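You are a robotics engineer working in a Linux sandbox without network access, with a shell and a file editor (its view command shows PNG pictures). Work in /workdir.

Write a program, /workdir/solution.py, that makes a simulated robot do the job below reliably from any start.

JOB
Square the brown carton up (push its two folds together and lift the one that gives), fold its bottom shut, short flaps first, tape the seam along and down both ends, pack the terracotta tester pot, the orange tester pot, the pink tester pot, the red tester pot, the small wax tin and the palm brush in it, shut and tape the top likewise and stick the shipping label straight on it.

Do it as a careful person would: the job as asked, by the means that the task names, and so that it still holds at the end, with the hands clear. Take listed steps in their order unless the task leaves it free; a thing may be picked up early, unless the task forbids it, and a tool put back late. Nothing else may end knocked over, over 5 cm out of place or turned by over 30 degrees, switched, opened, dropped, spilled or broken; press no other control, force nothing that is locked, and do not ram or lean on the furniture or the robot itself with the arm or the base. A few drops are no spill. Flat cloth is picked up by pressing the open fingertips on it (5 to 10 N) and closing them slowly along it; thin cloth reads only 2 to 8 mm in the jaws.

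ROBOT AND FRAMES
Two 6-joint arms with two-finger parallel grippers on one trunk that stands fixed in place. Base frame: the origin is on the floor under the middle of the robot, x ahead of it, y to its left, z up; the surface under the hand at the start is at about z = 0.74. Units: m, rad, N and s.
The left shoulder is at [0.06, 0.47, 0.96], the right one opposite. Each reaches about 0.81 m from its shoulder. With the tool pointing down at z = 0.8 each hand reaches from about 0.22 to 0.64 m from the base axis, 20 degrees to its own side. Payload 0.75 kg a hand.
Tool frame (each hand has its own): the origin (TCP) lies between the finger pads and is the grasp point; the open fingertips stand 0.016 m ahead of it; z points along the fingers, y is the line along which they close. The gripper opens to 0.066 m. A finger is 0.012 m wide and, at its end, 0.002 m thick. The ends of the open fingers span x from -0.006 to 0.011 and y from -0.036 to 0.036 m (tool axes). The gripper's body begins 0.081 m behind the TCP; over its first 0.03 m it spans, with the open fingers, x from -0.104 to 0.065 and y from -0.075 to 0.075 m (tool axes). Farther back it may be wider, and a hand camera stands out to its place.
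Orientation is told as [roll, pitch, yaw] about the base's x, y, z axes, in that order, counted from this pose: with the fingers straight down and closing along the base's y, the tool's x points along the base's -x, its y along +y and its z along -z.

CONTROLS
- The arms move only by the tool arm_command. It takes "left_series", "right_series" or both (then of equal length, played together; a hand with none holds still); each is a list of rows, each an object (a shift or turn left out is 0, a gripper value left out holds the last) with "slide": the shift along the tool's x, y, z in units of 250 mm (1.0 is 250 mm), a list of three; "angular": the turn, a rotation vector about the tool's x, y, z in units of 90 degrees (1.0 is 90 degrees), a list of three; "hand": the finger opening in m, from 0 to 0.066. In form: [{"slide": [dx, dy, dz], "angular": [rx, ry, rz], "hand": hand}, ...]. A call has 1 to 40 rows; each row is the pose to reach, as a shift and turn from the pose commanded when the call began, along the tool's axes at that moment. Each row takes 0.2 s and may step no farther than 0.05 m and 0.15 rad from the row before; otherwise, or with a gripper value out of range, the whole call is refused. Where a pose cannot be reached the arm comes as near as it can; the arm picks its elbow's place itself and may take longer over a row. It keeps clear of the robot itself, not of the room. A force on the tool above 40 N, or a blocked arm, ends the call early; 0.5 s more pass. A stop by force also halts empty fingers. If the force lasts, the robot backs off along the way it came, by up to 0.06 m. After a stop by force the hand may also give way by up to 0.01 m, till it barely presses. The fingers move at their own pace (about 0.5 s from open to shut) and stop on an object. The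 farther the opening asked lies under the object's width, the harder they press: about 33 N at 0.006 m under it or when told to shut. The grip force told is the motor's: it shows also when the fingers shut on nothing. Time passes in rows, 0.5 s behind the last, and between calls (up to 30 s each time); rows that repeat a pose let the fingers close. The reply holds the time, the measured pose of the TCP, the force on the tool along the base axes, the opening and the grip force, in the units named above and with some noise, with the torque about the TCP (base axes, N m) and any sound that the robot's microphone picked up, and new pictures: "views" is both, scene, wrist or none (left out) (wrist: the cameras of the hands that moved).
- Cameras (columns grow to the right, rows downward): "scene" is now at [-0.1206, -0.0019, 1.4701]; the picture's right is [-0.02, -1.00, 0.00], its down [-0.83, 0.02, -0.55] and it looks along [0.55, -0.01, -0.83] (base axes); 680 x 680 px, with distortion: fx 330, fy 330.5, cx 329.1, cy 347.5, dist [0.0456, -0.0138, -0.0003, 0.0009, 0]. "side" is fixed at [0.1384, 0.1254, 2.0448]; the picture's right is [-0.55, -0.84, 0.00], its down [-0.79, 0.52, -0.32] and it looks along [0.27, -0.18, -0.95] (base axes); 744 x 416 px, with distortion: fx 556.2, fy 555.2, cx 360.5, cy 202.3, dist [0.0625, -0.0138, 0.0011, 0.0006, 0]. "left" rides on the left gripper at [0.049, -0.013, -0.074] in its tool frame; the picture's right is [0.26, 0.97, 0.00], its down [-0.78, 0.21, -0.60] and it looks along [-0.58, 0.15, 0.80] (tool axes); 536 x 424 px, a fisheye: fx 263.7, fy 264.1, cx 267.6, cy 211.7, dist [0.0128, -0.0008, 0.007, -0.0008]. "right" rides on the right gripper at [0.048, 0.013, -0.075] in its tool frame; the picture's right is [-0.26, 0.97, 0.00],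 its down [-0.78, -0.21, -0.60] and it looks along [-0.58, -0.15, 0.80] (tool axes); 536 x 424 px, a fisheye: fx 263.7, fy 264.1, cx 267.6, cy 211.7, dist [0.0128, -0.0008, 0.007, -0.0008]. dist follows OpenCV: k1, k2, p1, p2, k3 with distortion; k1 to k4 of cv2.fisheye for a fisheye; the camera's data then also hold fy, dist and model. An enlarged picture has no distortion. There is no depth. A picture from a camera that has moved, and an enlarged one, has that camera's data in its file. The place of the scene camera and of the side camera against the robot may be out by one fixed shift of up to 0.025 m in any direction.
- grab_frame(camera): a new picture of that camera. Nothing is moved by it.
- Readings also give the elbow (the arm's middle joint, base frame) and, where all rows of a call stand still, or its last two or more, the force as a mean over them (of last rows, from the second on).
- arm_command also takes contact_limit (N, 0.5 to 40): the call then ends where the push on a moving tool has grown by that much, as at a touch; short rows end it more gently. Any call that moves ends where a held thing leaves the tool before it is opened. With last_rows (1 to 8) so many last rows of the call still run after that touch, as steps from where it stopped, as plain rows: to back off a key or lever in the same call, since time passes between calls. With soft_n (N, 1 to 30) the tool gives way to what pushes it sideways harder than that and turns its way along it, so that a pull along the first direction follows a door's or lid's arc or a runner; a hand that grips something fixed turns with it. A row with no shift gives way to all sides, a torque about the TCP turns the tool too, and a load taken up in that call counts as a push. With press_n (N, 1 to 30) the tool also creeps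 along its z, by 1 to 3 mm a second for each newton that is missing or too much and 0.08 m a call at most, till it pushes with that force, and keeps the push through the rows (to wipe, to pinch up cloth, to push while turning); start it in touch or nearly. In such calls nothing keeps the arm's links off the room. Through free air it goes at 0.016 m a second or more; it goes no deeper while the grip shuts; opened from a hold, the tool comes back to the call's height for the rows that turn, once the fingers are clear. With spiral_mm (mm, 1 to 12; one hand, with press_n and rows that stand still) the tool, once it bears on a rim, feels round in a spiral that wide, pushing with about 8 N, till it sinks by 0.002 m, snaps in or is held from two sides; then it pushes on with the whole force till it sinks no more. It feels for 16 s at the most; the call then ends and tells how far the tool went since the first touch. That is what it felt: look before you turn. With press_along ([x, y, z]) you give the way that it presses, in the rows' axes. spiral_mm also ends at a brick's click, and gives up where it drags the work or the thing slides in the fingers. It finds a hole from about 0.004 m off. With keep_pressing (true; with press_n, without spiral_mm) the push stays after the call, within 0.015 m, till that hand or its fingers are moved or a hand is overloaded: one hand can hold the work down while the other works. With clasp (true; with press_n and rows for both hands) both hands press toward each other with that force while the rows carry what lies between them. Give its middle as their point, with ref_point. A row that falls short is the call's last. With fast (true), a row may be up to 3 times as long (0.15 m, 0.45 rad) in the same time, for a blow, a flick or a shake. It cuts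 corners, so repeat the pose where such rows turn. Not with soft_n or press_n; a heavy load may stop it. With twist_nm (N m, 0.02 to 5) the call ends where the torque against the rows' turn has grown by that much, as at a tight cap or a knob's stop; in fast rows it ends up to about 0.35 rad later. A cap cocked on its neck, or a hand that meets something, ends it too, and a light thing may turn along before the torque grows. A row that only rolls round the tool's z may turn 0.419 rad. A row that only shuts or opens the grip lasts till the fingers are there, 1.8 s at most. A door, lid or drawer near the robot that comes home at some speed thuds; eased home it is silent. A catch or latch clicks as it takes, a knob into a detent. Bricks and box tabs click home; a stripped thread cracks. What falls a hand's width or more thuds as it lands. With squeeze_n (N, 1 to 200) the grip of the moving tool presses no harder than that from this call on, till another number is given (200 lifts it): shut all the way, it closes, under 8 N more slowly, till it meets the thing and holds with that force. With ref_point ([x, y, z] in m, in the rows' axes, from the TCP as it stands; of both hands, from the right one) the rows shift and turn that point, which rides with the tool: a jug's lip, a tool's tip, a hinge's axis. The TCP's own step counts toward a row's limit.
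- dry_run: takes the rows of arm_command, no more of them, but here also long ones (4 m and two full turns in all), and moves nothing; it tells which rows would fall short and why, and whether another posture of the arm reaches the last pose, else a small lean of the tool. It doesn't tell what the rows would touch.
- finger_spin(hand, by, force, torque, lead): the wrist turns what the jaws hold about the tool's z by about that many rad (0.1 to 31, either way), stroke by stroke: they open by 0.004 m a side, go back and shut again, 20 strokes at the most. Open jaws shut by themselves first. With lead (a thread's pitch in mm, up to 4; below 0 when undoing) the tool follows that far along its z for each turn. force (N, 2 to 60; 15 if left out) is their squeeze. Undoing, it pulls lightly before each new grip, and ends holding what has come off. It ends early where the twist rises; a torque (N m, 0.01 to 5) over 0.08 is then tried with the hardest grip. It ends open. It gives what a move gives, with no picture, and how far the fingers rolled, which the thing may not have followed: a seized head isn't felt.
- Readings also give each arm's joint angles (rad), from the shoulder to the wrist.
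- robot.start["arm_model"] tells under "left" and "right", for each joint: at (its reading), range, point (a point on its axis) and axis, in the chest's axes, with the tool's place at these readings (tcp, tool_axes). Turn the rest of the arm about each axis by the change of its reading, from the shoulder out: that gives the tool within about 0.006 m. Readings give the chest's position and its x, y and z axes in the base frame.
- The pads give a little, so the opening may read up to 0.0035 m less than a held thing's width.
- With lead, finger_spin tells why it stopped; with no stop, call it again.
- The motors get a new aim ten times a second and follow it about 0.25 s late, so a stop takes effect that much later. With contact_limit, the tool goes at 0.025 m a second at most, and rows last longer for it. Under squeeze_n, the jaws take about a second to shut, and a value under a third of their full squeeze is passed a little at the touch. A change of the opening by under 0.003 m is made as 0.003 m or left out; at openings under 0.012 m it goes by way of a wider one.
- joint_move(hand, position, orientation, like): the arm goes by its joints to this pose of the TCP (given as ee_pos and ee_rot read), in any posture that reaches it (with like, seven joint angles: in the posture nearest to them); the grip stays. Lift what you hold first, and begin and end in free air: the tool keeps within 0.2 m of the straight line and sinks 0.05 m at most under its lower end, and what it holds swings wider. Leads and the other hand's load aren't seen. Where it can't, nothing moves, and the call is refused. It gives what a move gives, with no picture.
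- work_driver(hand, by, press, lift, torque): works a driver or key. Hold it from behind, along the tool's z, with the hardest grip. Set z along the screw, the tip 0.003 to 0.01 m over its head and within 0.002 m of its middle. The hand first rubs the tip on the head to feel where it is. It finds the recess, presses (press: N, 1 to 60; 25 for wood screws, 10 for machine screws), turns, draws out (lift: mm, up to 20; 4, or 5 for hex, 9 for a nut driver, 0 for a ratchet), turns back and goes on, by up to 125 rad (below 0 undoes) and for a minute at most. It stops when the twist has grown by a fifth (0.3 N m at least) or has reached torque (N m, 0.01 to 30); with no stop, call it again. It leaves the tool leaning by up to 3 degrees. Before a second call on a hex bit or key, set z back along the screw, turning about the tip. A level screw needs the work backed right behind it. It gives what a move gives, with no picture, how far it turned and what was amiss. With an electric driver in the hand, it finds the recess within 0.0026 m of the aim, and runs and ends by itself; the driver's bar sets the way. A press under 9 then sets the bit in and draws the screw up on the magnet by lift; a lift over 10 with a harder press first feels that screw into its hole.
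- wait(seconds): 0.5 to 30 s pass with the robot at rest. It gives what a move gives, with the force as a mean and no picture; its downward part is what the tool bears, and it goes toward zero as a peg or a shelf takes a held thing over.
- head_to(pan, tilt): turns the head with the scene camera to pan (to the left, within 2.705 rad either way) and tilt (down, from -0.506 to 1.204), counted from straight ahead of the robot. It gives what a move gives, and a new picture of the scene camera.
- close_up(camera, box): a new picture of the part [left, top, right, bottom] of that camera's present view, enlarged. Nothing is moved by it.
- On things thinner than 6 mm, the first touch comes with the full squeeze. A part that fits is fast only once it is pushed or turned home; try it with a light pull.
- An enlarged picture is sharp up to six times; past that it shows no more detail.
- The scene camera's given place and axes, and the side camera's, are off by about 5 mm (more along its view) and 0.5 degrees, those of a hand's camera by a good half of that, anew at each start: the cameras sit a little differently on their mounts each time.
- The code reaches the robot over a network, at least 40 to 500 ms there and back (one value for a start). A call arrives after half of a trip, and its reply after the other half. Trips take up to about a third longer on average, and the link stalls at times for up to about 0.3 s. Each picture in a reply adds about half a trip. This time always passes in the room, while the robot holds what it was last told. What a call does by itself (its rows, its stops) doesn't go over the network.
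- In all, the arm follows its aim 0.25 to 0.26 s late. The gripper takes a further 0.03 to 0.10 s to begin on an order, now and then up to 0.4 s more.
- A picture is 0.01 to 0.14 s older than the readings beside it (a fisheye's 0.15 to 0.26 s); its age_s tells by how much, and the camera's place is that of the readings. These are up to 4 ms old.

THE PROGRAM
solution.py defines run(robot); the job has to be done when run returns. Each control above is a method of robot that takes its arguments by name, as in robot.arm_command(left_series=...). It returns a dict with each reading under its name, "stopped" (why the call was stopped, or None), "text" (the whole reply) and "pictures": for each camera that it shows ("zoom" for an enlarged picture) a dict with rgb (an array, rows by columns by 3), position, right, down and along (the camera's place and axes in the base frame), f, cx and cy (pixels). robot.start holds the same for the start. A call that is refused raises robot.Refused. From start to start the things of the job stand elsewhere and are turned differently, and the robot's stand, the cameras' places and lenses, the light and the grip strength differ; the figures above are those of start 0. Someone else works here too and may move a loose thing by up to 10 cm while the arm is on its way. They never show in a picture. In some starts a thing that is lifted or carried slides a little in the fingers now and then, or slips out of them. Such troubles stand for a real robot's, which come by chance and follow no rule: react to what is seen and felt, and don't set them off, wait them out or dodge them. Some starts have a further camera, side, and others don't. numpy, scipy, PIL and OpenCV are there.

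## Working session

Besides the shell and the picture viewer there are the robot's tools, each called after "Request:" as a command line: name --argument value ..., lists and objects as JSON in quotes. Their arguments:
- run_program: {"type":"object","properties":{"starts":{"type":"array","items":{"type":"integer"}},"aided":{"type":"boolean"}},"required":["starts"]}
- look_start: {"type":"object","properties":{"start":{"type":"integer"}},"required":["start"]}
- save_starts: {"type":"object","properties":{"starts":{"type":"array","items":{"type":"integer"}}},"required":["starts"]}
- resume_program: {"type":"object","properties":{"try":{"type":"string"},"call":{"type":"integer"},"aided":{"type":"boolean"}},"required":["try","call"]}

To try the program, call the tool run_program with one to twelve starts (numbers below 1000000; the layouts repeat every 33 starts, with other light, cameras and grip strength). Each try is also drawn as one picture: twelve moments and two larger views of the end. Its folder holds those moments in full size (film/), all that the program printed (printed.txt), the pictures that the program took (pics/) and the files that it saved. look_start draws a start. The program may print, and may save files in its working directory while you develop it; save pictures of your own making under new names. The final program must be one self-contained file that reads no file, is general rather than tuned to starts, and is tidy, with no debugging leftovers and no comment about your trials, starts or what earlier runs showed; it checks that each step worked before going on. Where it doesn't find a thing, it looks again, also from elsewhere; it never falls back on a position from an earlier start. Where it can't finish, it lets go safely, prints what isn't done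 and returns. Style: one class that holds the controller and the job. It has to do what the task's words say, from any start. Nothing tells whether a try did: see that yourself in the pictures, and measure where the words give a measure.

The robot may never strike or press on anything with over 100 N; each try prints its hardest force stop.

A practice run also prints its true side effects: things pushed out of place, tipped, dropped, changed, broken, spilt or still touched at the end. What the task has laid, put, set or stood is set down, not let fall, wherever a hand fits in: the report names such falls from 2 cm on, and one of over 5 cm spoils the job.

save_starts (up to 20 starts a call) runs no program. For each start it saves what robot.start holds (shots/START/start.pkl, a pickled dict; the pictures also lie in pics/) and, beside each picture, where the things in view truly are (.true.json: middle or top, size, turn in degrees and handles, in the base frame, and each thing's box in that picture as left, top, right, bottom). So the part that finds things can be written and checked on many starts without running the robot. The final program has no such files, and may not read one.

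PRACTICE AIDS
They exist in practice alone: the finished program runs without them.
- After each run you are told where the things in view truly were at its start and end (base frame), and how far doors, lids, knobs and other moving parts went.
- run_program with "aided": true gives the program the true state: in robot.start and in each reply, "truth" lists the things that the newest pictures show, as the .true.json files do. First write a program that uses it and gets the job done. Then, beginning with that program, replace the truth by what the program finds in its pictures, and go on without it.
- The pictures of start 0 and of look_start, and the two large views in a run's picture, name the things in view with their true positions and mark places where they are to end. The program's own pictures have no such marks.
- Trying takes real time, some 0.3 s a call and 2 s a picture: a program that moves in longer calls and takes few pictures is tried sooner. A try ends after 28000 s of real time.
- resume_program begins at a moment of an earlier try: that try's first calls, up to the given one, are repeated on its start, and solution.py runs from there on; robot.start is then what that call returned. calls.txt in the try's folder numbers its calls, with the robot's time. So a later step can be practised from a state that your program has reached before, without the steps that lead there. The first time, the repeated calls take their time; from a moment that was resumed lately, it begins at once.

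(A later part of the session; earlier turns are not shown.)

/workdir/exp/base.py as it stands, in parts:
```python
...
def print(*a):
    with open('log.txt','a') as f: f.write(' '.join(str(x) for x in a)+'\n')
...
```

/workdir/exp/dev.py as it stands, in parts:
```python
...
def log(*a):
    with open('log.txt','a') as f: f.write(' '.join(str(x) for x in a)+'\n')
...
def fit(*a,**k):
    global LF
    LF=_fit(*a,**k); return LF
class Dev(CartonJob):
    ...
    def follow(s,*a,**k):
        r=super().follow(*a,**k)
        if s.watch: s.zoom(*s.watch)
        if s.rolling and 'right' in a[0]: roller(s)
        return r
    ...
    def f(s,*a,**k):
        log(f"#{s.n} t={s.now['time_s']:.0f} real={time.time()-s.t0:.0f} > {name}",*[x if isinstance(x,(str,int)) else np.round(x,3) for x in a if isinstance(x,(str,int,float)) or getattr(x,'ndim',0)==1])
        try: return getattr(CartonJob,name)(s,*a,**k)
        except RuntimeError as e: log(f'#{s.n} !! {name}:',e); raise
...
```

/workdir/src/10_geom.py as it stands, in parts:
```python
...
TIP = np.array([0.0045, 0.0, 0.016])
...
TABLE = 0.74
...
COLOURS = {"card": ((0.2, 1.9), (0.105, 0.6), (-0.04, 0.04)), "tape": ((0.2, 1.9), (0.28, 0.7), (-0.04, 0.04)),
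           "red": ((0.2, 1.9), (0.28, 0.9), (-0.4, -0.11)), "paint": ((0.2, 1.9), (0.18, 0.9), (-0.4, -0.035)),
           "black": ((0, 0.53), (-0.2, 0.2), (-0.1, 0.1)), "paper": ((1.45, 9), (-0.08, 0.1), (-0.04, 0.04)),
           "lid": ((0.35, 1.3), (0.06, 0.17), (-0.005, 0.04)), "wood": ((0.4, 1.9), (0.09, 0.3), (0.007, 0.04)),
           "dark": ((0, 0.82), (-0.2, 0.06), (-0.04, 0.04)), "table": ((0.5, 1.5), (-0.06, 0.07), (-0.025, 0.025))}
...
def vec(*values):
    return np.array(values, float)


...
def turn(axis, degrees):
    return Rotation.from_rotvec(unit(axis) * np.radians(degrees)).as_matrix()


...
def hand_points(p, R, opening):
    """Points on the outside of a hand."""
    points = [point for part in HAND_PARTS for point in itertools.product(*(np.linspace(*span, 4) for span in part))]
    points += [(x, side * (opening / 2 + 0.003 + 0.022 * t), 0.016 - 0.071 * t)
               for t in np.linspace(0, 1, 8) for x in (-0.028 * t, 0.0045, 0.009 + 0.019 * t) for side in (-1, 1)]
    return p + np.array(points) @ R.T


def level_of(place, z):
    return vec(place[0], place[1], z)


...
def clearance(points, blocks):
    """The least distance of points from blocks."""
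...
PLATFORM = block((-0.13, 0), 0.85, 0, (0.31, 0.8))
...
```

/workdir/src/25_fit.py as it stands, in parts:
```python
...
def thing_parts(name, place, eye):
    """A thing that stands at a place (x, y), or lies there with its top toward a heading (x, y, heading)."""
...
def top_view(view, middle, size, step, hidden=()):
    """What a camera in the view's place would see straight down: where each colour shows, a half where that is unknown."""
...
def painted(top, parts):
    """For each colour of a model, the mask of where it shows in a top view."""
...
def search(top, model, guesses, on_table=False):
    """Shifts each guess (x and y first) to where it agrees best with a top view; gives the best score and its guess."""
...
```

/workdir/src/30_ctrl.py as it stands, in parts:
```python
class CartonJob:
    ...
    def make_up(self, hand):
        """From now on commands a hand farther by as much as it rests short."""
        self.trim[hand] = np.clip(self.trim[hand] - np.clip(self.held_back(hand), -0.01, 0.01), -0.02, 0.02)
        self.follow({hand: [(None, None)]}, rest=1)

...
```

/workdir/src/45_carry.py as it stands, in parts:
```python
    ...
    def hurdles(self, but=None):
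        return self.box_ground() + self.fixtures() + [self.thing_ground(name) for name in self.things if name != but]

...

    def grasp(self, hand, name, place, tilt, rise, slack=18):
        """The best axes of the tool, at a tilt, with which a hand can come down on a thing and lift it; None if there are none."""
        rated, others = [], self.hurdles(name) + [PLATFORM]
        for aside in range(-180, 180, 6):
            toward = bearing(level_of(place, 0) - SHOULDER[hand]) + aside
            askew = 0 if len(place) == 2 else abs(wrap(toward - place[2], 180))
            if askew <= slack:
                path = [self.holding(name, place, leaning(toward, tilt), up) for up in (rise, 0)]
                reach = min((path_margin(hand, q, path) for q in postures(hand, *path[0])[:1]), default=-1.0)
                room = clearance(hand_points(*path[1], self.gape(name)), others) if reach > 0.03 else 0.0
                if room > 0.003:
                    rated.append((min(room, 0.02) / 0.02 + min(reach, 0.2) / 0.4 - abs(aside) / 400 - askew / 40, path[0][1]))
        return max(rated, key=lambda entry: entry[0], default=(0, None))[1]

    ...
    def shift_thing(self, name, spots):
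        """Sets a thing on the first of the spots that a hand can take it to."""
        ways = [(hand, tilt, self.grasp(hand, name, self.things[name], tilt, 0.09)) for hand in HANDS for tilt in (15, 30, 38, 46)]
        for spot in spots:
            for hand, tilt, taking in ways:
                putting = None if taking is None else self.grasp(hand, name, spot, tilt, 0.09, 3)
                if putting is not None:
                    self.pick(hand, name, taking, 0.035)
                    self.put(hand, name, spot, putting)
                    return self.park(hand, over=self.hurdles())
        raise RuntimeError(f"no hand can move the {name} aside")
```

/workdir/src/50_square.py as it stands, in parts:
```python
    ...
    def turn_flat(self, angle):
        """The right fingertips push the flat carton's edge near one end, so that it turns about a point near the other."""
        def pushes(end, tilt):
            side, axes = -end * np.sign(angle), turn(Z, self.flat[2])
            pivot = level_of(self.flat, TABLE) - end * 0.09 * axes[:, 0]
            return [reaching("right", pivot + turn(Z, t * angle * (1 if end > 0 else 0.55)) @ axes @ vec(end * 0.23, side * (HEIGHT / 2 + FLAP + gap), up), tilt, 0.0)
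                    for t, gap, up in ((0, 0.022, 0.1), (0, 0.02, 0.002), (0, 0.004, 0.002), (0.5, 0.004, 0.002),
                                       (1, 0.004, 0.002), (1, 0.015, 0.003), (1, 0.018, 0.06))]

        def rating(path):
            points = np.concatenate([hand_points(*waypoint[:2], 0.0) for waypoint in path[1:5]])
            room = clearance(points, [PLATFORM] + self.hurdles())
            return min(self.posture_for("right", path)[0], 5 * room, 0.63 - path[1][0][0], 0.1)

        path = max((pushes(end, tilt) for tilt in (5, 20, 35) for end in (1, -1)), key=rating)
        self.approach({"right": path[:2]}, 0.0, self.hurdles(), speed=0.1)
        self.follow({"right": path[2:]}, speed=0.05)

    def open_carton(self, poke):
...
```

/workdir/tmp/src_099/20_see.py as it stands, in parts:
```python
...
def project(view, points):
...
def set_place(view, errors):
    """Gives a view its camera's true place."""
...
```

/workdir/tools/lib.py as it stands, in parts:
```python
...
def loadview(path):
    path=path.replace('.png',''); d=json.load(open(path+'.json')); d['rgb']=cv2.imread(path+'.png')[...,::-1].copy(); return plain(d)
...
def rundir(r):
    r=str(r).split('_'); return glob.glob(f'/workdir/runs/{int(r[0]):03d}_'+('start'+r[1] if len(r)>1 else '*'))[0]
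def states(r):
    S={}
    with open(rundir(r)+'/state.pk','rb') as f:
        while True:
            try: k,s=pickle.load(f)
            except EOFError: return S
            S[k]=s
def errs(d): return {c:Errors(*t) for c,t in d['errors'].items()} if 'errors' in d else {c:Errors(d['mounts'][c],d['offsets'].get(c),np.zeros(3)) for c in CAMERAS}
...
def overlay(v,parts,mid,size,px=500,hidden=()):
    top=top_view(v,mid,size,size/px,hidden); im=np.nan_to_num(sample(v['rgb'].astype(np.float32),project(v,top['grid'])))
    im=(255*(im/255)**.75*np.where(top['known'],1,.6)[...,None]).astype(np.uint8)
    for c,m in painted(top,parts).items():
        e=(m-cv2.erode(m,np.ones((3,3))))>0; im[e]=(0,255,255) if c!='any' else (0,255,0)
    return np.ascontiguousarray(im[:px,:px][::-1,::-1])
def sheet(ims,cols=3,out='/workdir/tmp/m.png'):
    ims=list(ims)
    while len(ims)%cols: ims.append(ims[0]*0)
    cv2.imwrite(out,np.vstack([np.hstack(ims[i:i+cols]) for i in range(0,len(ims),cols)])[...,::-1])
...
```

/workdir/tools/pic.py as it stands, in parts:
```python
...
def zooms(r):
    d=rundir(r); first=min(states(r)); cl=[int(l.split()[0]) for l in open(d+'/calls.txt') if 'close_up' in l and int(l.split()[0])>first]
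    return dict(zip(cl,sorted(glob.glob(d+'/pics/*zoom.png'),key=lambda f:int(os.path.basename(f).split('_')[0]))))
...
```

```bash
cd /workdir && cat > tmp/e.py <<'E'
from tools.ed import *
sub('src/45_carry.py','def grasp(self, hand, name, place, tilt, rise, slack=18):','def grasp(self, hand, name, place, tilt, rise, slack=18, least=0.003):',
'if reach > 0.03 else 0.0\n                if room > 0.003:','if reach > 0.03 else -1.0\n                if room > least:',
'''        ways = [(hand, tilt, self.grasp(hand, name, self.things[name], tilt, 0.09)) for hand in HANDS for tilt in (15, 30, 38, 46)]
        for spot in spots:
            for hand, tilt, taking in ways:
                putting = None if taking is None else self.grasp(hand, name, spot, tilt, 0.09, 3)
''','''        def takings(least):
            every = [(hand, tilt, self.grasp(hand, name, self.things[name], tilt, 0.09, least=least))
                     for hand in HANDS for tilt in (15, 30, 38, 46, 54)]
            return [way for way in every if way[2] is not None]

        ways = takings(0.003) or takings(-0.004)
        for spot in spots:
            for hand, tilt, taking in ways:
                putting = self.grasp(hand, name, spot, tilt, 0.09, 3)
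''')
E
./py tmp/e.py; grep -n "FLAT_TOP =\|FLAT_TOP," src/10_geom.py; grep -n "def reaching" -A6 src/10_geom.py; for a in "10 230" "13 201" "12 162"; do set -- $a; grep -n -B4 -A4 "#$2 \[" runs/128_start$1/log.txt | cut -c1-200; done
```

```text
45:FLAT_TOP, SHORT_HINGE, LONG_HINGE = 0.0122, 0.1117, 0.0817
150:def reaching(hand, point, tilt, opening=None, push=None, roll=0.0):
151-    """A waypoint for the fingertips with the hand leaning in its arm's plane, so that the forearm need not roll."""
152-    return tipped(point, leaning(bearing(point - SHOULDER[hand]), tilt, roll), opening, push)
153-
154-
155-def looking(point, toward, tilt, distance):
156-    """A waypoint from which the hand's camera sees a point past the fingertips, along a slanting line."""
29-  #219 flat [  0.404  -0.21  -83.77 ] err -1 -3 -0.1
30-#219 t=379 real=340 > drag_flat [0.009 0.013 0.   ]
31-  #226 flat [  0.416  -0.196 -84.154] err 0 -4 0.1
32-#226 t=395 real=351 > turn_flat 4.154
33:   #230 ['stopped in row 5 (right hand): the force on the tool passed its limit at 42 N (the readings are from after the stop); the commanded pose is now the measured one']
34-#230 !! turn_flat: stopped in row 5 (right hand): the force on the tool passed its limit at 42 N (the readings are from after the stop); the commanded pose is now the measured one
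35-#230 t=402 real=356 > let_go left
36-#234 t=405 real=359 > let_go right
37-  #239 flat [  0.416  -0.196 -84.162] err 0 -4 0.1
26-  #190 flat [  0.424  -0.228 -93.669] err -2 -5 -1.4
27-#190 t=323 real=309 > turn_flat 16.0
28-  #197 flat [  0.414  -0.231 -81.78 ] err 0 -4 0.2
29-#197 t=343 real=324 > turn_flat 8.78
30:   #201 ['stopped in row 7 (right hand): the force on the tool passed its limit at 50 N (the readings are from after the stop); the commanded pose is now the measured one']
31-#201 !! turn_flat: stopped in row 7 (right hand): the force on the tool passed its limit at 50 N (the readings are from after the stop); the commanded pose is now the measured one
32-#201 t=350 real=329 > let_go left
33-#205 t=353 real=331 > let_go right
34-  #210 flat [  0.415  -0.229 -80.133] err 0 -4 0.0
24-  #151 flat [  0.432  -0.229 -51.934] err 2 2 0.4
25-#151 t=271 real=272 > turn_flat -16.0
26-  #158 flat [  0.429  -0.202 -83.079] err 2 2 0.6
27-#158 t=289 real=284 > turn_flat 10.079
28:   #162 ['stopped in row 5 (right hand): the force on the tool passed its limit at 47 N (the readings are from after the stop); the commanded pose is now the measured one']
29-#162 !! turn_flat: stopped in row 5 (right hand): the force on the tool passed its limit at 47 N (the readings are from after the stop); the commanded pose is now the measured one
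30-#162 t=296 real=288 > let_go left
31-#166 t=300 real=291 > let_go right
32-  #171 flat [  0.429  -0.202 -83.072] err 2 2 0.6
```

```bash
cd /workdir && cat > tmp/t.py <<'E'
from tools.lib import *
for r,n in (('128_10',230),('128_13',201),('128_12',162),('128_13',194),('128_12',155)):
    S=states(r)
    for k in (n-1,n):
        d=pickle.loads(S[k]); p,R=d['aim']['right']; f=d['flat']; A=turn(Z,f[2]).T
        print(r,k,'tip',np.round(1000*(p+R@TIP)),'in flat',np.round(1000*A@(p+R@TIP-level_of(f,TABLE))),'z',(R[:,2]).round(2),'q',d['q']['right'].round(2),'plat',round(clearance(hand_points(p,R,0),[PLATFORM]),3))
E
./py tmp/t.py; grep -n "def joint_lag" -B3 -A14 src/10_geom.py
```

```text
128_10 229 tip [ 280. -351.  742.] in flat [ 140. -151.    2.] z [ 0.08  0.04 -1.  ] q [ 0.5   0.24  2.54  0.    0.27 -0.  ] plat 0.025
128_10 230 tip [ 281. -351.  740.] in flat [ 140. -150.    0.] z [ 0.02  0.02 -1.  ] q [ 0.48  0.27  2.49  0.02  0.36 -0.01] plat 0.033
128_13 200 tip [ 285. -391.  742.] in flat [ 140. -151.    2.] z [ 0.08  0.03 -1.  ] q [ 0.34  0.22  2.58 -0.    0.26  0.  ] plat 0.03
128_13 201 tip [ 297. -390.  740.] in flat [ 141. -138.   -0.] z [ 0.03  0.01 -1.  ] q [0.33 0.26 2.49 0.   0.36 0.02] plat 0.049
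128_12 161 tip [ 296. -359.  742.] in flat [ 140. -151.    2.] z [ 0.08  0.04 -1.  ] q [ 0.44  0.26  2.5   0.    0.3  -0.  ] plat 0.041
128_12 162 tip [ 300. -361.  741.] in flat [ 142. -147.    1.] z [ 0.02  0.02 -1.  ] q [0.42 0.29 2.44 0.02 0.39 0.01] plat 0.051
128_13 193 tip [584. -98. 742.] in flat [-140.  151.    2.] z [ 0.47  0.33 -0.82] q [ 0.62  0.93  1.25 -0.    0.35  0.  ] plat 0.266
128_13 194 tip [546. -76. 800.] in flat [-160.  112.   60.] z [ 0.45  0.36 -0.82] q [ 0.68  0.76  1.36 -0.    0.41  0.  ] plat 0.256
128_12 154 tip [ 638. -246.  742.] in flat [140. 151.   2.] z [ 0.53  0.21 -0.82] q [ 0.37  0.87  1.38 -0.    0.28  0.  ] plat 0.306
128_12 155 tip [ 601. -315.  800.] in flat [172.  80.  60.] z [ 0.55  0.16 -0.82] q [ 0.28  0.6   1.69 -0.    0.25  0.  ] plat 0.292
324-    return max((path_margin(hand, q, path) for path in paths for q in postures(hand, *path[0][:2])), default=-1.0)
325-
326-
327:def joint_lag(hand, q, way, force, contact):
328-    """How far the soft joints rest from their command: sag, a load on the tool, and friction against their way."""
329-    p, R, points, axes = arm_chain(hand, q)
330-
331-    def lever(point, pull=-Z):
332-        return np.einsum("ij,ij->i", np.cross(point - points, pull), axes)
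333-
334-    tool, wrist, elbow = lever(p), lever(points[3]), lever(points[2])
335-    g1, g2 = tool[1] + (wrist[1] + elbow[1]) / 2, tool[2] + wrist[2] / 2
336-    sag = vec(0, 22 * g1 + 0.7, 21 * g2, 85 * tool[3], 15 * tool[4] + 0.7, 0) / 1000
337-    friction = vec(5, 10.7 * abs(g1) + 3.1, 7 * abs(g2) + 4.7, 2.3, 3.3, 4.7) / 1000
338-    extra = lever(p + R @ contact, force) / JOINT_STIFFNESS
339-    return sag + extra - way * friction
```

```bash
cd /workdir && cat > tmp/e.py <<'E'
from tools.ed import *
sub('src/50_square.py','''((0, 0.022, 0.1), (0, 0.02, 0.002), (0, 0.004, 0.002), (0.5, 0.004, 0.002),
                                       (1, 0.004, 0.002), (1, 0.015, 0.003), (1, 0.018, 0.06))]''','''((0, 0.022, 0.1), (0, 0.02, 0.005), (0, 0.004, 0.005), (0.5, 0.004, 0.005),
                                       (1, 0.004, 0.005), (1, 0.015, 0.006), (1, 0.018, 0.06))]''',
'''self.hurdles(), speed=0.1)
        self.follow({"right": path[2:]}''','''self.hurdles(), speed=0.1)
        self.make_up("right")
        self.follow({"right": path[2:]}''')
E
./py tmp/e.py; sed -n '/^#6[5-9][0-9] /,/^#900/p' runs/128_start13/log.txt | grep -v "@\|seeks\|let_go\| box " | cut -c1-170 | head -40; grep -v "@\|seeks\|let_go\| box " runs/128_start2/log.txt | grep -B3 -A1 "not where" | cut -c1-170 | head -24
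```

```text
  #679 things pal[349,-529]e[-4,-1] wax[531,173]L261e[-15,55]
#681 t=1151 real=1062 > pick left wax tin 0.035
  confirm q 0.00
#686 !! pick: the wax tin is not where it was
  #716 things pal[349,-529]e[-4,-1] wax[521,173]L262e[-25,55]
#718 t=1196 real=1100 > pick left wax tin 0.035
  confirm q 0.00
#723 !! pick: the wax tin is not where it was
  #753 things pal[349,-528]e[-4,0] wax[557,100]L127e[11,-18]
#755 t=1240 real=1135 > pick left wax tin 0.035
  #760 confirm [1 2] q 0.45 err [ 12 -16]
  #774 lowered to -1 at [330  30]
  #790 things pal[349,-529]e[-4,-1] wax[330,30]L0e[18,-1]
#790 t=1278 real=1172 > pick right wax tin 0.202
  confirm q 0.00
#795 !! pick: the wax tin is not where it was
  #825 things pal[349,-528]e[-4,0] wax[321,17]L110e[9,-14]
#827 t=1330 real=1209 > pick left wax tin 0.035
  #832 confirm [ 0 -1] q 0.45 err [  9 -15]
  #847 lowered to -2 at [330 -30]
  #863 things pal[349,-528]e[-4,0] wax[330,-30]L0e[19,1]
#863 t=1373 real=1249 > pick right wax tin 0.202
  confirm q 0.00
#868 !! pick: the wax tin is not where it was
  #898 things pal[349,-528]e[-4,0] wax[315,-33]e[4,-2]
#898 t=1423 real=1285 > pick right wax tin 0.202
  #903 confirm [-4 -3] q 0.56 err [ 0 -6]
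  #921 lowered to 20 at [ 395 -121]
  #931 things pal[349,-529]e[-4,-1]
#931 t=1470 real=1321 > pick right palm brush 0.202
  #936 confirm [ 0 -2] q 0.80 err [-5 -3]
  #954 lowered to 6 at [ 334 -160]
  #964 things 
#965 t=1523 real=1363 > fold_short_flaps
#972 t=1541 real=1377 > fold_long_flaps
#982 t=1560 real=1401 > hold_seam
#990 t=1581 real=1428 > take_gun
  #993 gun [  0.454  -0.68  -10.576] 
  #998 confirm [ 2 -1] q 0.68 err [-2 -5]
#1003 t=1599 real=1457 > start_strip
  #591 things wax[598,84]e[8,5] pal[404,49]e[6,3]
#593 t=1067 real=1005 > pick left wax tin 0.035
  confirm q 0.35
#598 !! pick: the wax tin is not where it was
  #615 things pal[405,49]e[7,3] wax[598,84]e[8,5]
#617 t=1092 real=1025 > pick left wax tin 0.035
  confirm q 0.27
#622 !! pick: the wax tin is not where it was
  #639 things pal[404,49]e[6,3] wax[598,84]e[8,5]
#641 t=1116 real=1044 > pick left wax tin 0.035
  confirm q 0.32
#646 !! pick: the wax tin is not where it was
  #663 things pal[404,49]e[6,3] wax[598,84]e[8,5]
#665 t=1140 real=1064 > pick left wax tin 0.035
  confirm q 0.31
#670 !! pick: the wax tin is not where it was
  #687 things pal[405,49]e[7,3] wax[598,84]e[8,5]
```

```bash
cd /workdir && cat src/20_see.py | sed -n '/^def colour/,$p' | head -130; grep -n "def thing_parts" -A22 src/25_fit.py
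```

```text
40:def thing_parts(name, place, eye):
41-    """A thing that stands at a place (x, y), or lies there with its top toward a heading (x, y, heading)."""
42-    thing = THINGS[name]
43-    parts = [(cylinder(*shape), colour) for *shape, colour in thing.rings]
44-    if len(place) == 2:
45-        return placed(parts, level_of(place, TABLE), np.eye(3))
46-    foot = level_of(place, TABLE + thing.width / 2) - thing.height / 2 * heading(place[2])
47-    return placed(parts if (eye - foot) @ heading(place[2]) > 0 else parts[::-1], foot, turn(Z, place[2]) @ turn(Y, 90))
48-
49-
50-def gun_parts(roller, G):
51-    run = np.array([(x, y, z) for x, y in ((-0.057, 0.082), (-0.011, -0.005)) for z in (-0.024, 0.024)])
52-    return placed([(cuboid((-0.294, -0.169), (0.0245, 0.0445), (-0.016, 0.016)), "red"),
53-                   (np.r_[cylinder(ROLLER, -0.026, 0.026), cuboid((-0.0145,), (0.0245,), (-0.026, 0.026))], "any"), (run, "tape"),
54-                   (cylinder(ROLLER, -0.024, 0.024), "tape"), (cylinder(ROLLER, 0.026, 0.026), "black"),
55-                   (cylinder(0.054, -0.024, 0.024, GUN_ROLL), "tape"), (cylinder(0.038, 0.024, 0.024, GUN_ROLL), "red")], roller, G)
56-
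57-
58-def label_parts(middle, yaw):
59-    return placed([(cuboid(*(np.outer(LABEL, (-0.5, 0.5))), (0,)), "paper")], middle, turn(Z, yaw))
60-
61-
62-def feeder_parts(place):
```

```bash
cd /workdir && grep -n "^def " src/20_see.py src/25_fit.py | cut -c1-110 | tr '\n' ';'; sed -n '/^def classes\|^def seen\|^def top_view/,/^def xxx/p' src/20_see.py | head -120; grep -n '"lid"' -B12 -A8 src/20_see.py | head -50
```

```text
src/20_see.py:6:def project(view, points):;src/20_see.py:22:def sample(image, uv):;src/20_see.py:31:def level_grid(x0, x1, y0, y1, z, step):;src/20_see.py:36:def smooth(view):;src/20_see.py:42:def edge_normals(view, points, along, outward):;src/20_see.py:51:def peaks(strength, steps):;src/20_see.py:59:def flat_outline():;src/20_see.py:73:def flat_edges(view, place, reach):;src/20_see.py:92:def table_colour(view):;src/20_see.py:102:def true_pose(hand, q, errors):;src/20_see.py:107:def corrected(hand, q, errors, p, R):;src/20_see.py:113:def set_place(view, errors):;src/20_see.py:122:def finger_edges(view, errors, reach):;src/20_see.py:140:def calibrate(views, place):;src/25_fit.py:6:def cylinder(radius, low, high, middle=(0.0, 0.0)):;src/25_fit.py:10:def cuboid(*spans):;src/25_fit.py:14:def placed(parts, p, R):;src/25_fit.py:18:def flat_parts(place):;src/25_fit.py:24:def carton_parts(skew, upper, lower):;src/25_fit.py:40:def thing_parts(name, place, eye):;src/25_fit.py:50:def gun_parts(roller, G):;src/25_fit.py:58:def label_parts(middle, yaw):;src/25_fit.py:62:def feeder_parts(place):;src/25_fit.py:67:def gun_pose(place):;src/25_fit.py:73:def arm_parts(hand, q, opening):;src/25_fit.py:84:def top_view(view, middle, size, step, hidden=()):;src/25_fit.py:104:def painted(top, parts):;src/25_fit.py:115:def widened(top, mask):;src/25_fit.py:119:def weighted(top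, parts, known=1.0):;src/25_fit.py:130:def agreement(top, parts):;src/25_fit.py:135:def unevenness(top, points):;src/25_fit.py:141:def shape_doubt(top, shape, middle, R):;src/25_fit.py:149:def search(top, model, guesses, on_table=False):;src/25_fit.py:166:def fit(tops, model, guess, spread, blurs=(8, 6, 4, 4, 3, 2, 2)):;src/25_fit.py:187:def find_flat(view, hidden):;
```

```bash
cd /workdir && sed -n '84,186p' src/25_fit.py; grep -n "^COLOURS" -B2 -A12 src/10_geom.py | cut -c1-200
```

```text
def top_view(view, middle, size, step, hidden=()):
    """What a camera in the view's place would see straight down: where each colour shows, a half where that is unknown."""
    grid = level_grid(middle[0] - size / 2, middle[0] + size / 2, middle[1] - size / 2, middle[1] + size / 2, middle[2], step)
    corner = (view["p"] - grid[0, 0]) / step
    top = {"p": view["p"], "R": np.stack([Y, X, -Z], axis=1), "f": corner[2], "cx": corner[1], "cy": corner[0], "grid": grid, "step": step,
           "view": view}
    tone = (sample(smooth(view), project(view, grid)) + 1) / view["table"]
    known = top["known"] = np.isfinite(tone[..., 0]) & ((grid - view["p"]) @ view["R"][:, 2] > 0)
    for mask in painted(top, hidden).values():
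        known &= mask == 0
    tone = np.nan_to_num(tone, nan=1.0)
    total = tone.sum(axis=-1)
    light, warm, green = total / 3, (tone[..., 0] - tone[..., 2]) / total, (1.5 * tone[..., 1]) / total - 0.5
    bare = light[known & (np.abs(warm) < 0.05) & (light > 0.5) & (light < 1.5)]
    top["tones"] = np.stack([light / (np.percentile(bare, 70) if len(bare) > known.size / 20 else 1.0), warm, green], axis=-1)
    top["seen"] = {colour: np.where(known, cv2.inRange(top["tones"], *np.array(ranges, float).T) / 255, 0.5).astype(np.float32)
                   for colour, ranges in COLOURS.items()}
    return top


def painted(top, parts):
    """For each colour of a model, the mask of where it shows in a top view."""
    colours = sorted({colour for _, colour in parts})
    labels = np.zeros(top["known"].shape, np.uint8)
    for points, colour in parts:
        below = np.c_[points[:, :2], np.minimum(points[:, 2], top["p"][2] - 0.01)]
        outline = cv2.convexHull(np.clip(16 * project(top, below), -3e5, 3e5).astype(np.int32))
        cv2.fillConvexPoly(labels, outline, colours.index(colour) + 1, shift=4)
    return {colour: (labels == k + 1).astype(np.float32) for k, colour in enumerate(colours)}


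def widened(top, mask):
    return cv2.dilate(mask, np.ones((2 * int(0.012 / top["step"]) + 1,) * 2))


def weighted(top, parts, known=1.0):
    """For each telling colour of a model, weights that set where it should show against a band round that."""
    masks = painted(top, parts)
    telling, weights = 1 - masks.pop("any", 0), {}
    area = max(sum(np.sum(mask * known) for mask in masks.values()), sum(mask.sum() for mask in masks.values()) / 3, 1)
    for colour, mask in masks.items():
        inside, band = known * mask, known * (telling * widened(top, mask) - mask)
        weights[colour] = (inside - band * inside.sum() / (band.sum() + 1)) / area
    return weights


def agreement(top, parts):
    """How well the visible part of a model agrees with a top view: 1 at best, 0 where nothing stands out."""
    return sum(np.sum(top["seen"][colour] * weight) for colour, weight in weighted(top, parts, top["known"]).items())


def unevenness(top, points):
    """How much the lightness varies among those of the points that show: little on a wall, much in an opening."""
    light = sample(np.where(top["known"], top["tones"][..., 0], np.nan).astype(np.float32), project(top, points))
    return 1 - np.divide(*np.nanpercentile(light, (10, 90))) if np.isfinite(light).any() else 0.0


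def shape_doubt(top, shape, middle, R):
    """What the shading of a long wall and of the upper end says against a shape of the box; its outline doesn't tell."""
    wall = level_grid(-0.09, 0.09, -0.04, 0.04, WIDTH / 2 * (1 if shape.lying else -1), 0.008)[..., [0, 2, 1]]
    end = level_grid(-0.09, 0.09, -0.065, 0.065, HEIGHT / 2 + FLAP * (shape.upper == UNFOLDED), 0.008)
    wall, end = (unevenness(top, middle + points @ R.T) for points in (wall, end))
    return max(wall - 0.15, 0) + max({UNFOLDED: 0.35 - end, SHUT: end - 0.15}.get(shape.upper, 0), 0)


def search(top, model, guesses, on_table=False):
    """Shifts each guess (x and y first) to where it agrees best with a top view; gives the best score and its guess."""
    def spread(colour, weight):
        return cv2.filter2D(top["seen"][colour], -1, weight, anchor=anchor[::-1].tolist(), borderType=cv2.BORDER_REPLICATE)

    found = []
    for guess in guesses:
        anchor = np.round((guess[:2] - top["grid"][0, 0, :2]) / top["step"]).astype(int)
        score = sum(spread(*entry) for entry in weighted(top, model(guess)).items())
        if on_table:
            shape = sum(painted(top, model(guess)).values())
            band = widened(top, shape) - shape
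            score *= np.minimum(spread("table", band / band.sum()) / 0.6, 1)
        found.append((score.max(), np.r_[top["grid"].reshape(-1, 3)[score.argmax(), :2], guess[2:]]))
    return max(found, key=lambda entry: entry[0])


def fit(tops, model, guess, spread, blurs=(8, 6, 4, 4, 3, 2, 2)):
    """Refines a model's parameters on top views, from coarse to fine; spread is how far each may be off."""
    colours = sorted({colour for _, colour in model(guess)} & set(COLOURS))

    def flatten(pictures, blur):
        return np.concatenate([cv2.GaussianBlur(cv2.resize(picture[colour] * top["known"], None, fx=1 / blur, fy=1 / blur,
                                                           interpolation=cv2.INTER_AREA), (0, 0), 0.8).ravel()
                               for top, picture in zip(tops, pictures) for colour in colours])

    def drawn(x, blur):
        parts = model(guess + x * spread)
        return flatten([painted(top, parts) for top in tops], blur)

    x, spread = np.zeros(len(guess)), np.array(spread)
    for blur in blurs:
        slopes = np.array([drawn(x + d, blur) - drawn(x - d, blur) for d in 0.1 * np.eye(len(x))]) / 0.2
        miss = drawn(x, blur) - flatten([top["seen"] for top in tops], blur)
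        x -= np.linalg.solve(slopes @ slopes.T + np.eye(len(x)), slopes @ miss + x)
    return guess + x * spread, np.mean([agreement(top, model(guess + x * spread)) for top in tops])


53-
54-# Colours, as ranges of lightness, warmth and greenness against the bare table.
55:COLOURS = {"card": ((0.2, 1.9), (0.105, 0.6), (-0.04, 0.04)), "tape": ((0.2, 1.9), (0.28, 0.7), (-0.04, 0.04)),
56-           "red": ((0.2, 1.9), (0.28, 0.9), (-0.4, -0.11)), "paint": ((0.2, 1.9), (0.18, 0.9), (-0.4, -0.035)),
57-           "black": ((0, 0.53), (-0.2, 0.2), (-0.1, 0.1)), "paper": ((1.45, 9), (-0.08, 0.1), (-0.04, 0.04)),
58-           "lid": ((0.35, 1.3), (0.06, 0.17), (-0.005, 0.04)), "wood": ((0.4, 1.9), (0.09, 0.3), (0.007, 0.04)),
59-           "dark": ((0, 0.82), (-0.2, 0.06), (-0.04, 0.04)), "table": ((0.5, 1.5), (-0.06, 0.07), (-0.025, 0.025))}
60-PAINTS = {"terracotta pot": (0.38, -0.08), "orange pot": (0.49, -0.06), "pink pot": (0.27, -0.25), "red pot": (0.45, -0.21)}
61-
62-# The things to pack: width, height, width and level of the grip, and the rings (radius, from, to, colour) that they are made of.
63-POT = Thing(0.045, 0.052, (0.045, 0.043), [(0.021, 0, 0.006, "paint"), (0.021, 0.006, 0.035, "any"), (0.021, 0.035, 0.04, "paint"),
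64-                                           (0.0225, 0.04, 0.052, "black"), (0.0162, 0.052, 0.052, "paint")])
65-THINGS = {**dict.fromkeys(PAINTS, POT),
66-          "wax tin": Thing(0.054, 0.028, (0.054, 0.02), [(0.027, 0, 0.028, "any"), (0.0235, 0.028, 0.028, "lid")]),
67-          "palm brush": Thing(0.04, 0.062, (0.03, 0.036), [(0.02, 0.004, 0.02, "wood"), (0.0145, 0.027, 0.036, "any"),
```

```bash
cd /workdir && cat > tmp/t.py <<'E'
from tools.lib import *
from tools.pic import zooms
ims=[]
def calls(r,word): 
    return [int(l.split()[0]) for l in open(rundir(r)+'/calls.txt') if word in l]
def handpics(r):
    fs=sorted(glob.glob(rundir(r)+'/pics/*_left.png')+glob.glob(rundir(r)+'/pics/*_right.png'),key=lambda f:int(os.path.basename(f).split('_')[0]))
    c=calls(r,'grab_frame'); return dict(zip(c,fs[-len(c):]))
def show(v,mid,size,parts):
    top=top_view(v,mid,size,size/240); a=overlay(v,[],mid,size,240); b=overlay(v,parts,mid,size,240).copy()
    m=top['seen']['lid'][:240,:240][::-1,::-1]>.9; b[m]=(b[m]*.5+(127,0,127)).astype(np.uint8); return [a,b],top
for r,n,P in (('128_2',598,(.590,.079)),('128_13',903,(.311,-.031)),('128_2',591,(.590,.079)),('128_13',679,(.546,.118)),('128_13',790,(.312,.031)),('128_13',825,(.312,.031))):
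    S=states(r); d=pickle.loads(S[n]); hp=handpics(r); E=errs(d); mid=vec(*P,TABLE+.028)
    if n in hp:
        v=loadview(hp[n]); v['camera']=hp[n].split('_')[-1][:-4]; v['q']=pickle.loads(S[n-1])['q'][v['camera']]; v['table']=d['tables'][v['camera']]; set_place(v,E)
    else:
        z=zooms(r); best=None
        for k in sorted(k for k in z if n-12<k<=n):
            w=loadview(z[k]); w['camera']='scene'; w['q']=None; set_place(w,E); w['table']=d['tables']['scene']; u=project(w,mid)
            if (u>100).all() and (u<580).all() and (best is None or w['f']>best['f']): best=w
        v=best
    i,top=show(v,mid,.14,thing_parts('wax tin',np.array(P),v['p'])); ims+=i
    m=painted(top,thing_parts('wax tin',np.array(P),v['p']))['lid']>0
    print(r,n,np.percentile(top['tones'][m],(20,50,80),axis=0).T.round(3).tolist())
sheet(ims,4)
E
./py tmp/t.py
```

```text
128_2 598 [[0.539, 0.566, 1.02], [0.008, 0.057, 0.072], [0.0, 0.003, 0.007]]
128_13 903 [[0.343, 0.484, 0.846], [0.059, 0.091, 0.148], [-0.004, 0.0, 0.006]]
128_2 591 [[0.518, 0.527, 1.073], [0.016, 0.07, 0.083], [0.001, 0.003, 0.007]]Traceback (most recent call last):
  File "/workdir/tmp/t.py", line 22, in <module>
    i,top=show(v,mid,.14,thing_parts('wax tin',np.array(P),v['p'])); ims+=i
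                                                           ~^^^^^
TypeError: 'NoneType' object is not subscriptable
```

View /workdir/tmp/m.png

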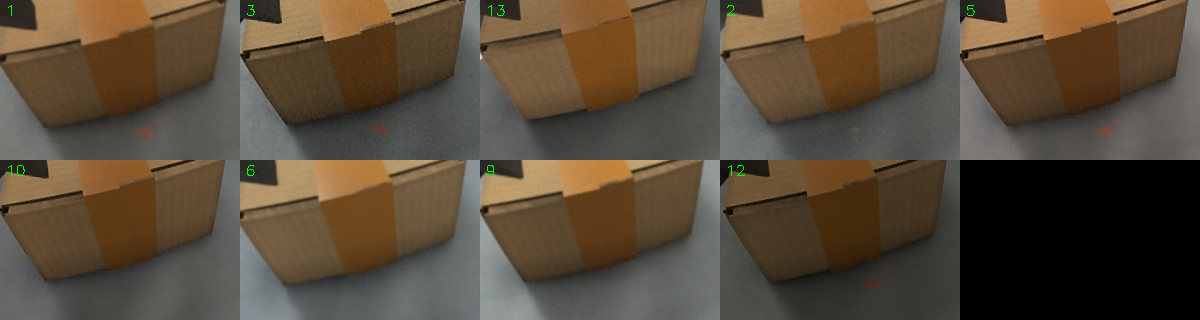

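```bash
cd /workdir && sed -i 's/if n-12<k<=n/if n-32<k<=n/; s/(u>100).all() and (u<580).all()/(u>40).all() and (u<640).all()/' tmp/t.py && ./py tmp/t.py; grep -n "seeks" runs/128_start13/log.txt | tail -12 | cut -c1-150; sed -n '/^#6[0-7][0-9] /,/^#681/p' runs/128_start13/log.txt | grep -v "@\| box " | cut -c1-150 | tail -22
```

```text
128_2 598 [[0.539, 0.566, 1.02], [0.008, 0.057, 0.072], [0.0, 0.003, 0.007]]
128_13 903 [[0.343, 0.484, 0.846], [0.059, 0.091, 0.148], [-0.004, 0.0, 0.006]]
128_2 591 [[0.518, 0.527, 1.073], [0.016, 0.07, 0.083], [0.001, 0.003, 0.007]]
128_13 679 [[0.578, 0.658, 1.049], [0.027, 0.068, 0.085], [0.0, 0.003, 0.007]]
128_13 790 [[0.505, 0.516, 1.014], [0.071, 0.079, 0.088], [-0.002, 0.002, 0.008]]
128_13 825 [[0.504, 0.515, 1.008], [0.071, 0.079, 0.088], [-0.002, 0.001, 0.007]]
109:  seeks  85 87 63 81
116:  seeks  87 63 81
123:  seeks  64 80
132:  seeks  -0 80 -0 L73
141:  seeks  -0 81 -35 L58
150:  seeks  -0 81 -0 L71
157:  seeks  -0 81
166:  seeks  -0 81 -0 L67
173:  seeks  -0 82
182:  seeks  -0 81 -0 96
189:  seeks  81
196:  seeks 
#600 t=1045 real=975 > pick right red pot 0.202
  #605 confirm [-2  0] q 0.77 err [ 2 -5]
  #624 lowered to 6 at [ 395 -262]
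  seeks  64 80
  #635 things wax[551,111]e[4,-6] pal[349,-529]e[-4,-1]
#637 t=1098 real=1019 > pick left wax tin 0.035
  #642 confirm [0 0] q 0.67 err [ 3 -6]
   #649 ['stopped in row 1 (left hand): the held thing left the tool; the commanded pose is now the measured one']
#649 t=1114 real=1028 > let_go left
#653 t=1123 real=1033 > let_go right
  seeks  -0 80 -0 L73
  #679 things pal[349,-529]e[-4,-1] wax[531,173]L261e[-15,55]
#681 t=1151 real=1062 > pick left wax tin 0.035
```

View /workdir/tmp/m.png

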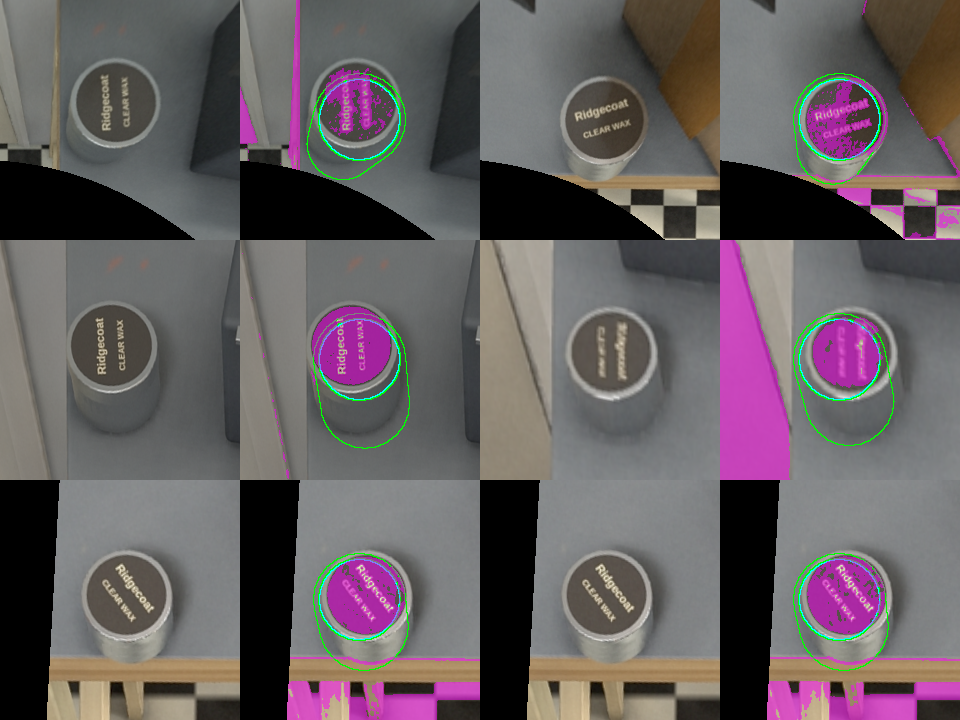

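```bash
cd /workdir && cat > tmp/t.py <<'E'
from tools.lib import *
from tools.pic import zooms
import re
def calls(r,word): return [int(l.split()[0]) for l in open(rundir(r)+'/calls.txt') if word in l]
def handpics(r):
    fs=sorted(glob.glob(rundir(r)+'/pics/*_left.png')+glob.glob(rundir(r)+'/pics/*_right.png'),key=lambda f:int(os.path.basename(f).split('_')[0]))
    c=calls(r,'grab_frame'); return dict(zip(c,fs[-len(c):]))
C=[COLOURS['lid'],((0.3,1.3),(0.04,0.17),(-0.01,0.04)),((0.3,1.1),(0.04,0.17),(-0.01,0.04)),((0.3,0.9),(0.035,0.17),(-0.01,0.04))]
for s in (1,2,3,4,5,6,9,10,12,13):
    r=f'128_{s}'; L=open(rundir(r)+'/log.txt').read(); S=states(r); hp=handpics(r); z=zooms(r); seen=set()
    for n0,hand in re.findall(r'#(\d+) t=\d+ real=\d+ > pick (\w+) wax tin',L):
        n0=int(n0); d=pickle.loads(S[n0-1]); P=d['things'].get('wax tin')
        if P is None or len(P)>2 or (hand,*P.round(2)) in seen: continue
        seen.add((hand,*P.round(2))); n=min(k for k in hp if k>n0); E=errs(d)
        v=loadview(hp[n]); v['camera']=hand; v['q']=pickle.loads(S[n-1])['q'][hand]; v['table']=d['tables'][hand]; set_place(v,E); mid=level_of(P,TABLE+.014); best=None
        for k in sorted(k for k in z if n0-32<k<=n0):
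            w=loadview(z[k]); w['camera']='scene'; w['q']=None; set_place(w,E); w['table']=d['tables']['scene']; u=project(w,mid)
            if (u>100).all() and (u<580).all() and (best is None or w['f']>=best['f']): best=w
        o=[]
        for w,size,blurs in ((v,.2,(12,8,6,4,3,2)),(best,.14,(8,6,4,4,3,2,2))):
            for c in C:
                COLOURS['lid']=c; top=top_view(w,mid,size,size/330); x,q=fit([top],lambda x:thing_parts('wax tin',x,w['p']),P,(.01,.01),blurs); o.append('%.2f(%d,%d)'%(q,*np.round(1000*(x-P))))
            o.append('|')
        print(s,hand[0],*o)
E
./py tmp/t.py
```

```text
1 l 0.77(3,1) 0.94(3,0) 0.89(3,0) 0.85(3,0) | 0.83(0,0) 0.94(0,0) 0.91(0,0) 0.87(0,0) |
1 r 0.82(-3,-1) 0.94(-2,-1) 0.90(-2,-1) 0.84(-3,-1) | 0.67(0,0) 0.91(0,0) 0.88(0,0) 0.85(0,0) |
2 l 0.34(1,-1) 0.85(2,-3) 0.80(2,-3) 0.77(2,-3) | 0.90(0,0) 0.94(0,0) 0.90(0,0) 0.88(0,0) |
2 r 0.70(0,-1) 0.91(1,-2) 0.88(1,-3) 0.82(1,-3) | 0.90(0,0) 0.93(0,0) 0.90(0,0) 0.88(0,0) |
4 l 0.54(-3,1) 0.90(-2,2) 0.85(-2,2) 0.81(-1,2) | 0.70(0,0) 0.90(0,0) 0.87(0,0) 0.85(0,0) |
4 r 0.78(1,5) 0.98(2,4) 0.95(2,4) 0.92(2,3) | 0.76(0,0) 0.93(0,0) 0.89(0,0) 0.86(0,0) |
5 l 0.71(1,3) 0.90(1,3) 0.85(1,3) 0.81(2,3) | 0.78(0,0) 0.90(0,0) 0.87(0,0) 0.84(0,0) |
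5 r 0.72(-2,3) 0.94(-1,2) 0.93(-1,2) 0.87(-1,1) | 0.73(0,0) 0.91(0,0) 0.88(0,0) 0.85(0,0) |
6 l 0.80(-2,1) 0.94(-1,2) 0.90(-1,2) 0.85(-1,2) | 0.78(0,0) 0.91(0,0) 0.88(0,0) 0.85(0,0) |
6 r 0.77(-1,2) 0.95(0,1) 0.92(0,1) 0.86(-1,0) | 0.72(0,0) 0.91(0,0) 0.88(0,0) 0.85(0,0) |
9 l 0.74(1,2) 0.93(2,2) 0.88(2,2) 0.84(2,2) | 0.71(0,0) 0.89(0,0) 0.85(0,0) 0.82(0,0) |
9 r 0.75(-2,7) 0.95(-1,6) 0.95(-1,6) 0.88(-1,5) | 0.61(0,0) 0.88(0,0) 0.84(0,0) 0.80(0,0) |
10 r 0.91(3,2) 0.98(4,2) 0.96(4,2) 0.93(3,2) | 0.75(0,0) 0.94(0,0) 0.89(0,0) 0.83(1,0) |
10 r 0.89(0,2) 0.95(0,2) 0.92(0,2) 0.87(1,2) | 0.66(0,0) 0.88(0,0) 0.85(0,0) 0.82(0,0) |
12 l 0.71(0,0) 0.89(0,0) 0.85(0,0) 0.81(1,0) | 0.85(0,0) 0.93(0,1) 0.91(0,0) 0.88(0,0) |
12 r 0.82(0,1) 0.99(1,0) 0.95(1,0) 0.91(1,-1) | 0.87(0,0) 0.92(0,0) 0.90(0,0) 0.87(0,0) |
13 l 0.67(-1,0) 0.94(0,1) 0.90(0,1) 0.86(0,1) | 0.65(0,0) 0.92(0,0) 0.88(0,-1) 0.85(0,-1) |
```

```bash
cd /workdir && cat > tmp/t.py <<'E'
from tools.lib import *
from tools.pic import zooms
import re
C=[COLOURS['lid'],((0.3,1.3),(0.04,0.17),(-0.01,0.04)),((0.3,1.1),(0.04,0.17),(-0.01,0.04)),((0.3,0.9),(0.04,0.14),(-0.01,0.02))]
for s in (1,2,3,4,5,6,9,10,12,13,14,22):
    r=f'128_{s}'; L=open(rundir(r)+'/log.txt').read(); S=states(r); z=zooms(r); o=[]
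    ns=[int(n) for n in re.findall(r'#(\d+) things',L)]
    for n in ns[:2]:
        d=pickle.loads(S[n]); E=errs(d); V=[]
        for k in sorted(k for k in z if n-32<k<=n):
            w=loadview(z[k]); w['camera']='scene'; w['q']=None; set_place(w,E); w['table']=d['tables']['scene']; V.append(w)
        for c in C:
            COLOURS['lid']=c; sc=[]
            for mid in (vec(.5,.08,TABLE+.04),vec(.5,-.5,TABLE+.04)):
                w=min(V[::-1],key=lambda w:round(np.linalg.norm(project(w,mid)-340)+abs(w['f']-700)/10)); top=top_view(w,mid,.7,.002,d['box']); m=lambda x:thing_parts('wax tin',x,w['p'])
                for _ in range(2):
                    q,g=search(top,m,[mid[:2]],True); sc.append(q); free=sum(painted(top,m(g)).values())==0
                    top=dict(top,seen={c:v*free for c,v in top['seen'].items()})
            o.append('%d/%d'%tuple(100*np.array(sorted(sc)[::-1][:2])))
        o.append('|')
    print(s,*o)
E
./py tmp/t.py
```

```text
1 79/63 89/65 86/55 78/46 | 77/50 89/62 85/57 78/46 |
2 76/61 86/61 83/61 77/43 | 76/63 85/61 82/51 76/51 |
3 73/32 92/60 87/46 81/42 | 71/32 91/60 86/47 80/47 |
4 70/39 84/50 83/80 78/24 | 66/40 84/51 82/66 76/34 |
5 75/33 87/72 85/76 79/42 | 78/38 87/71 85/79 79/42 |
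6 71/47 84/70 82/51 75/32 | 69/52 83/69 80/52 73/32 |
9 65/34 83/77 81/51 72/30 | 65/41 83/79 81/48 74/28 |
10 70/42 89/59 84/42 78/39 | 74/41 94/60 92/42 67/39 |
12 84/39 90/73 87/52 78/45 | 84/33 89/74 86/52 78/46 |
13 72/55 84/61 82/51 75/60 | 73/52 85/57 82/51 75/59 |
14 79/31 85/71 82/69 76/55 | 79/31 86/70 81/69 75/55 |
22 80/51 78/58 60/59 95/33 | 78/51 76/56 67/56 88/33 |
```

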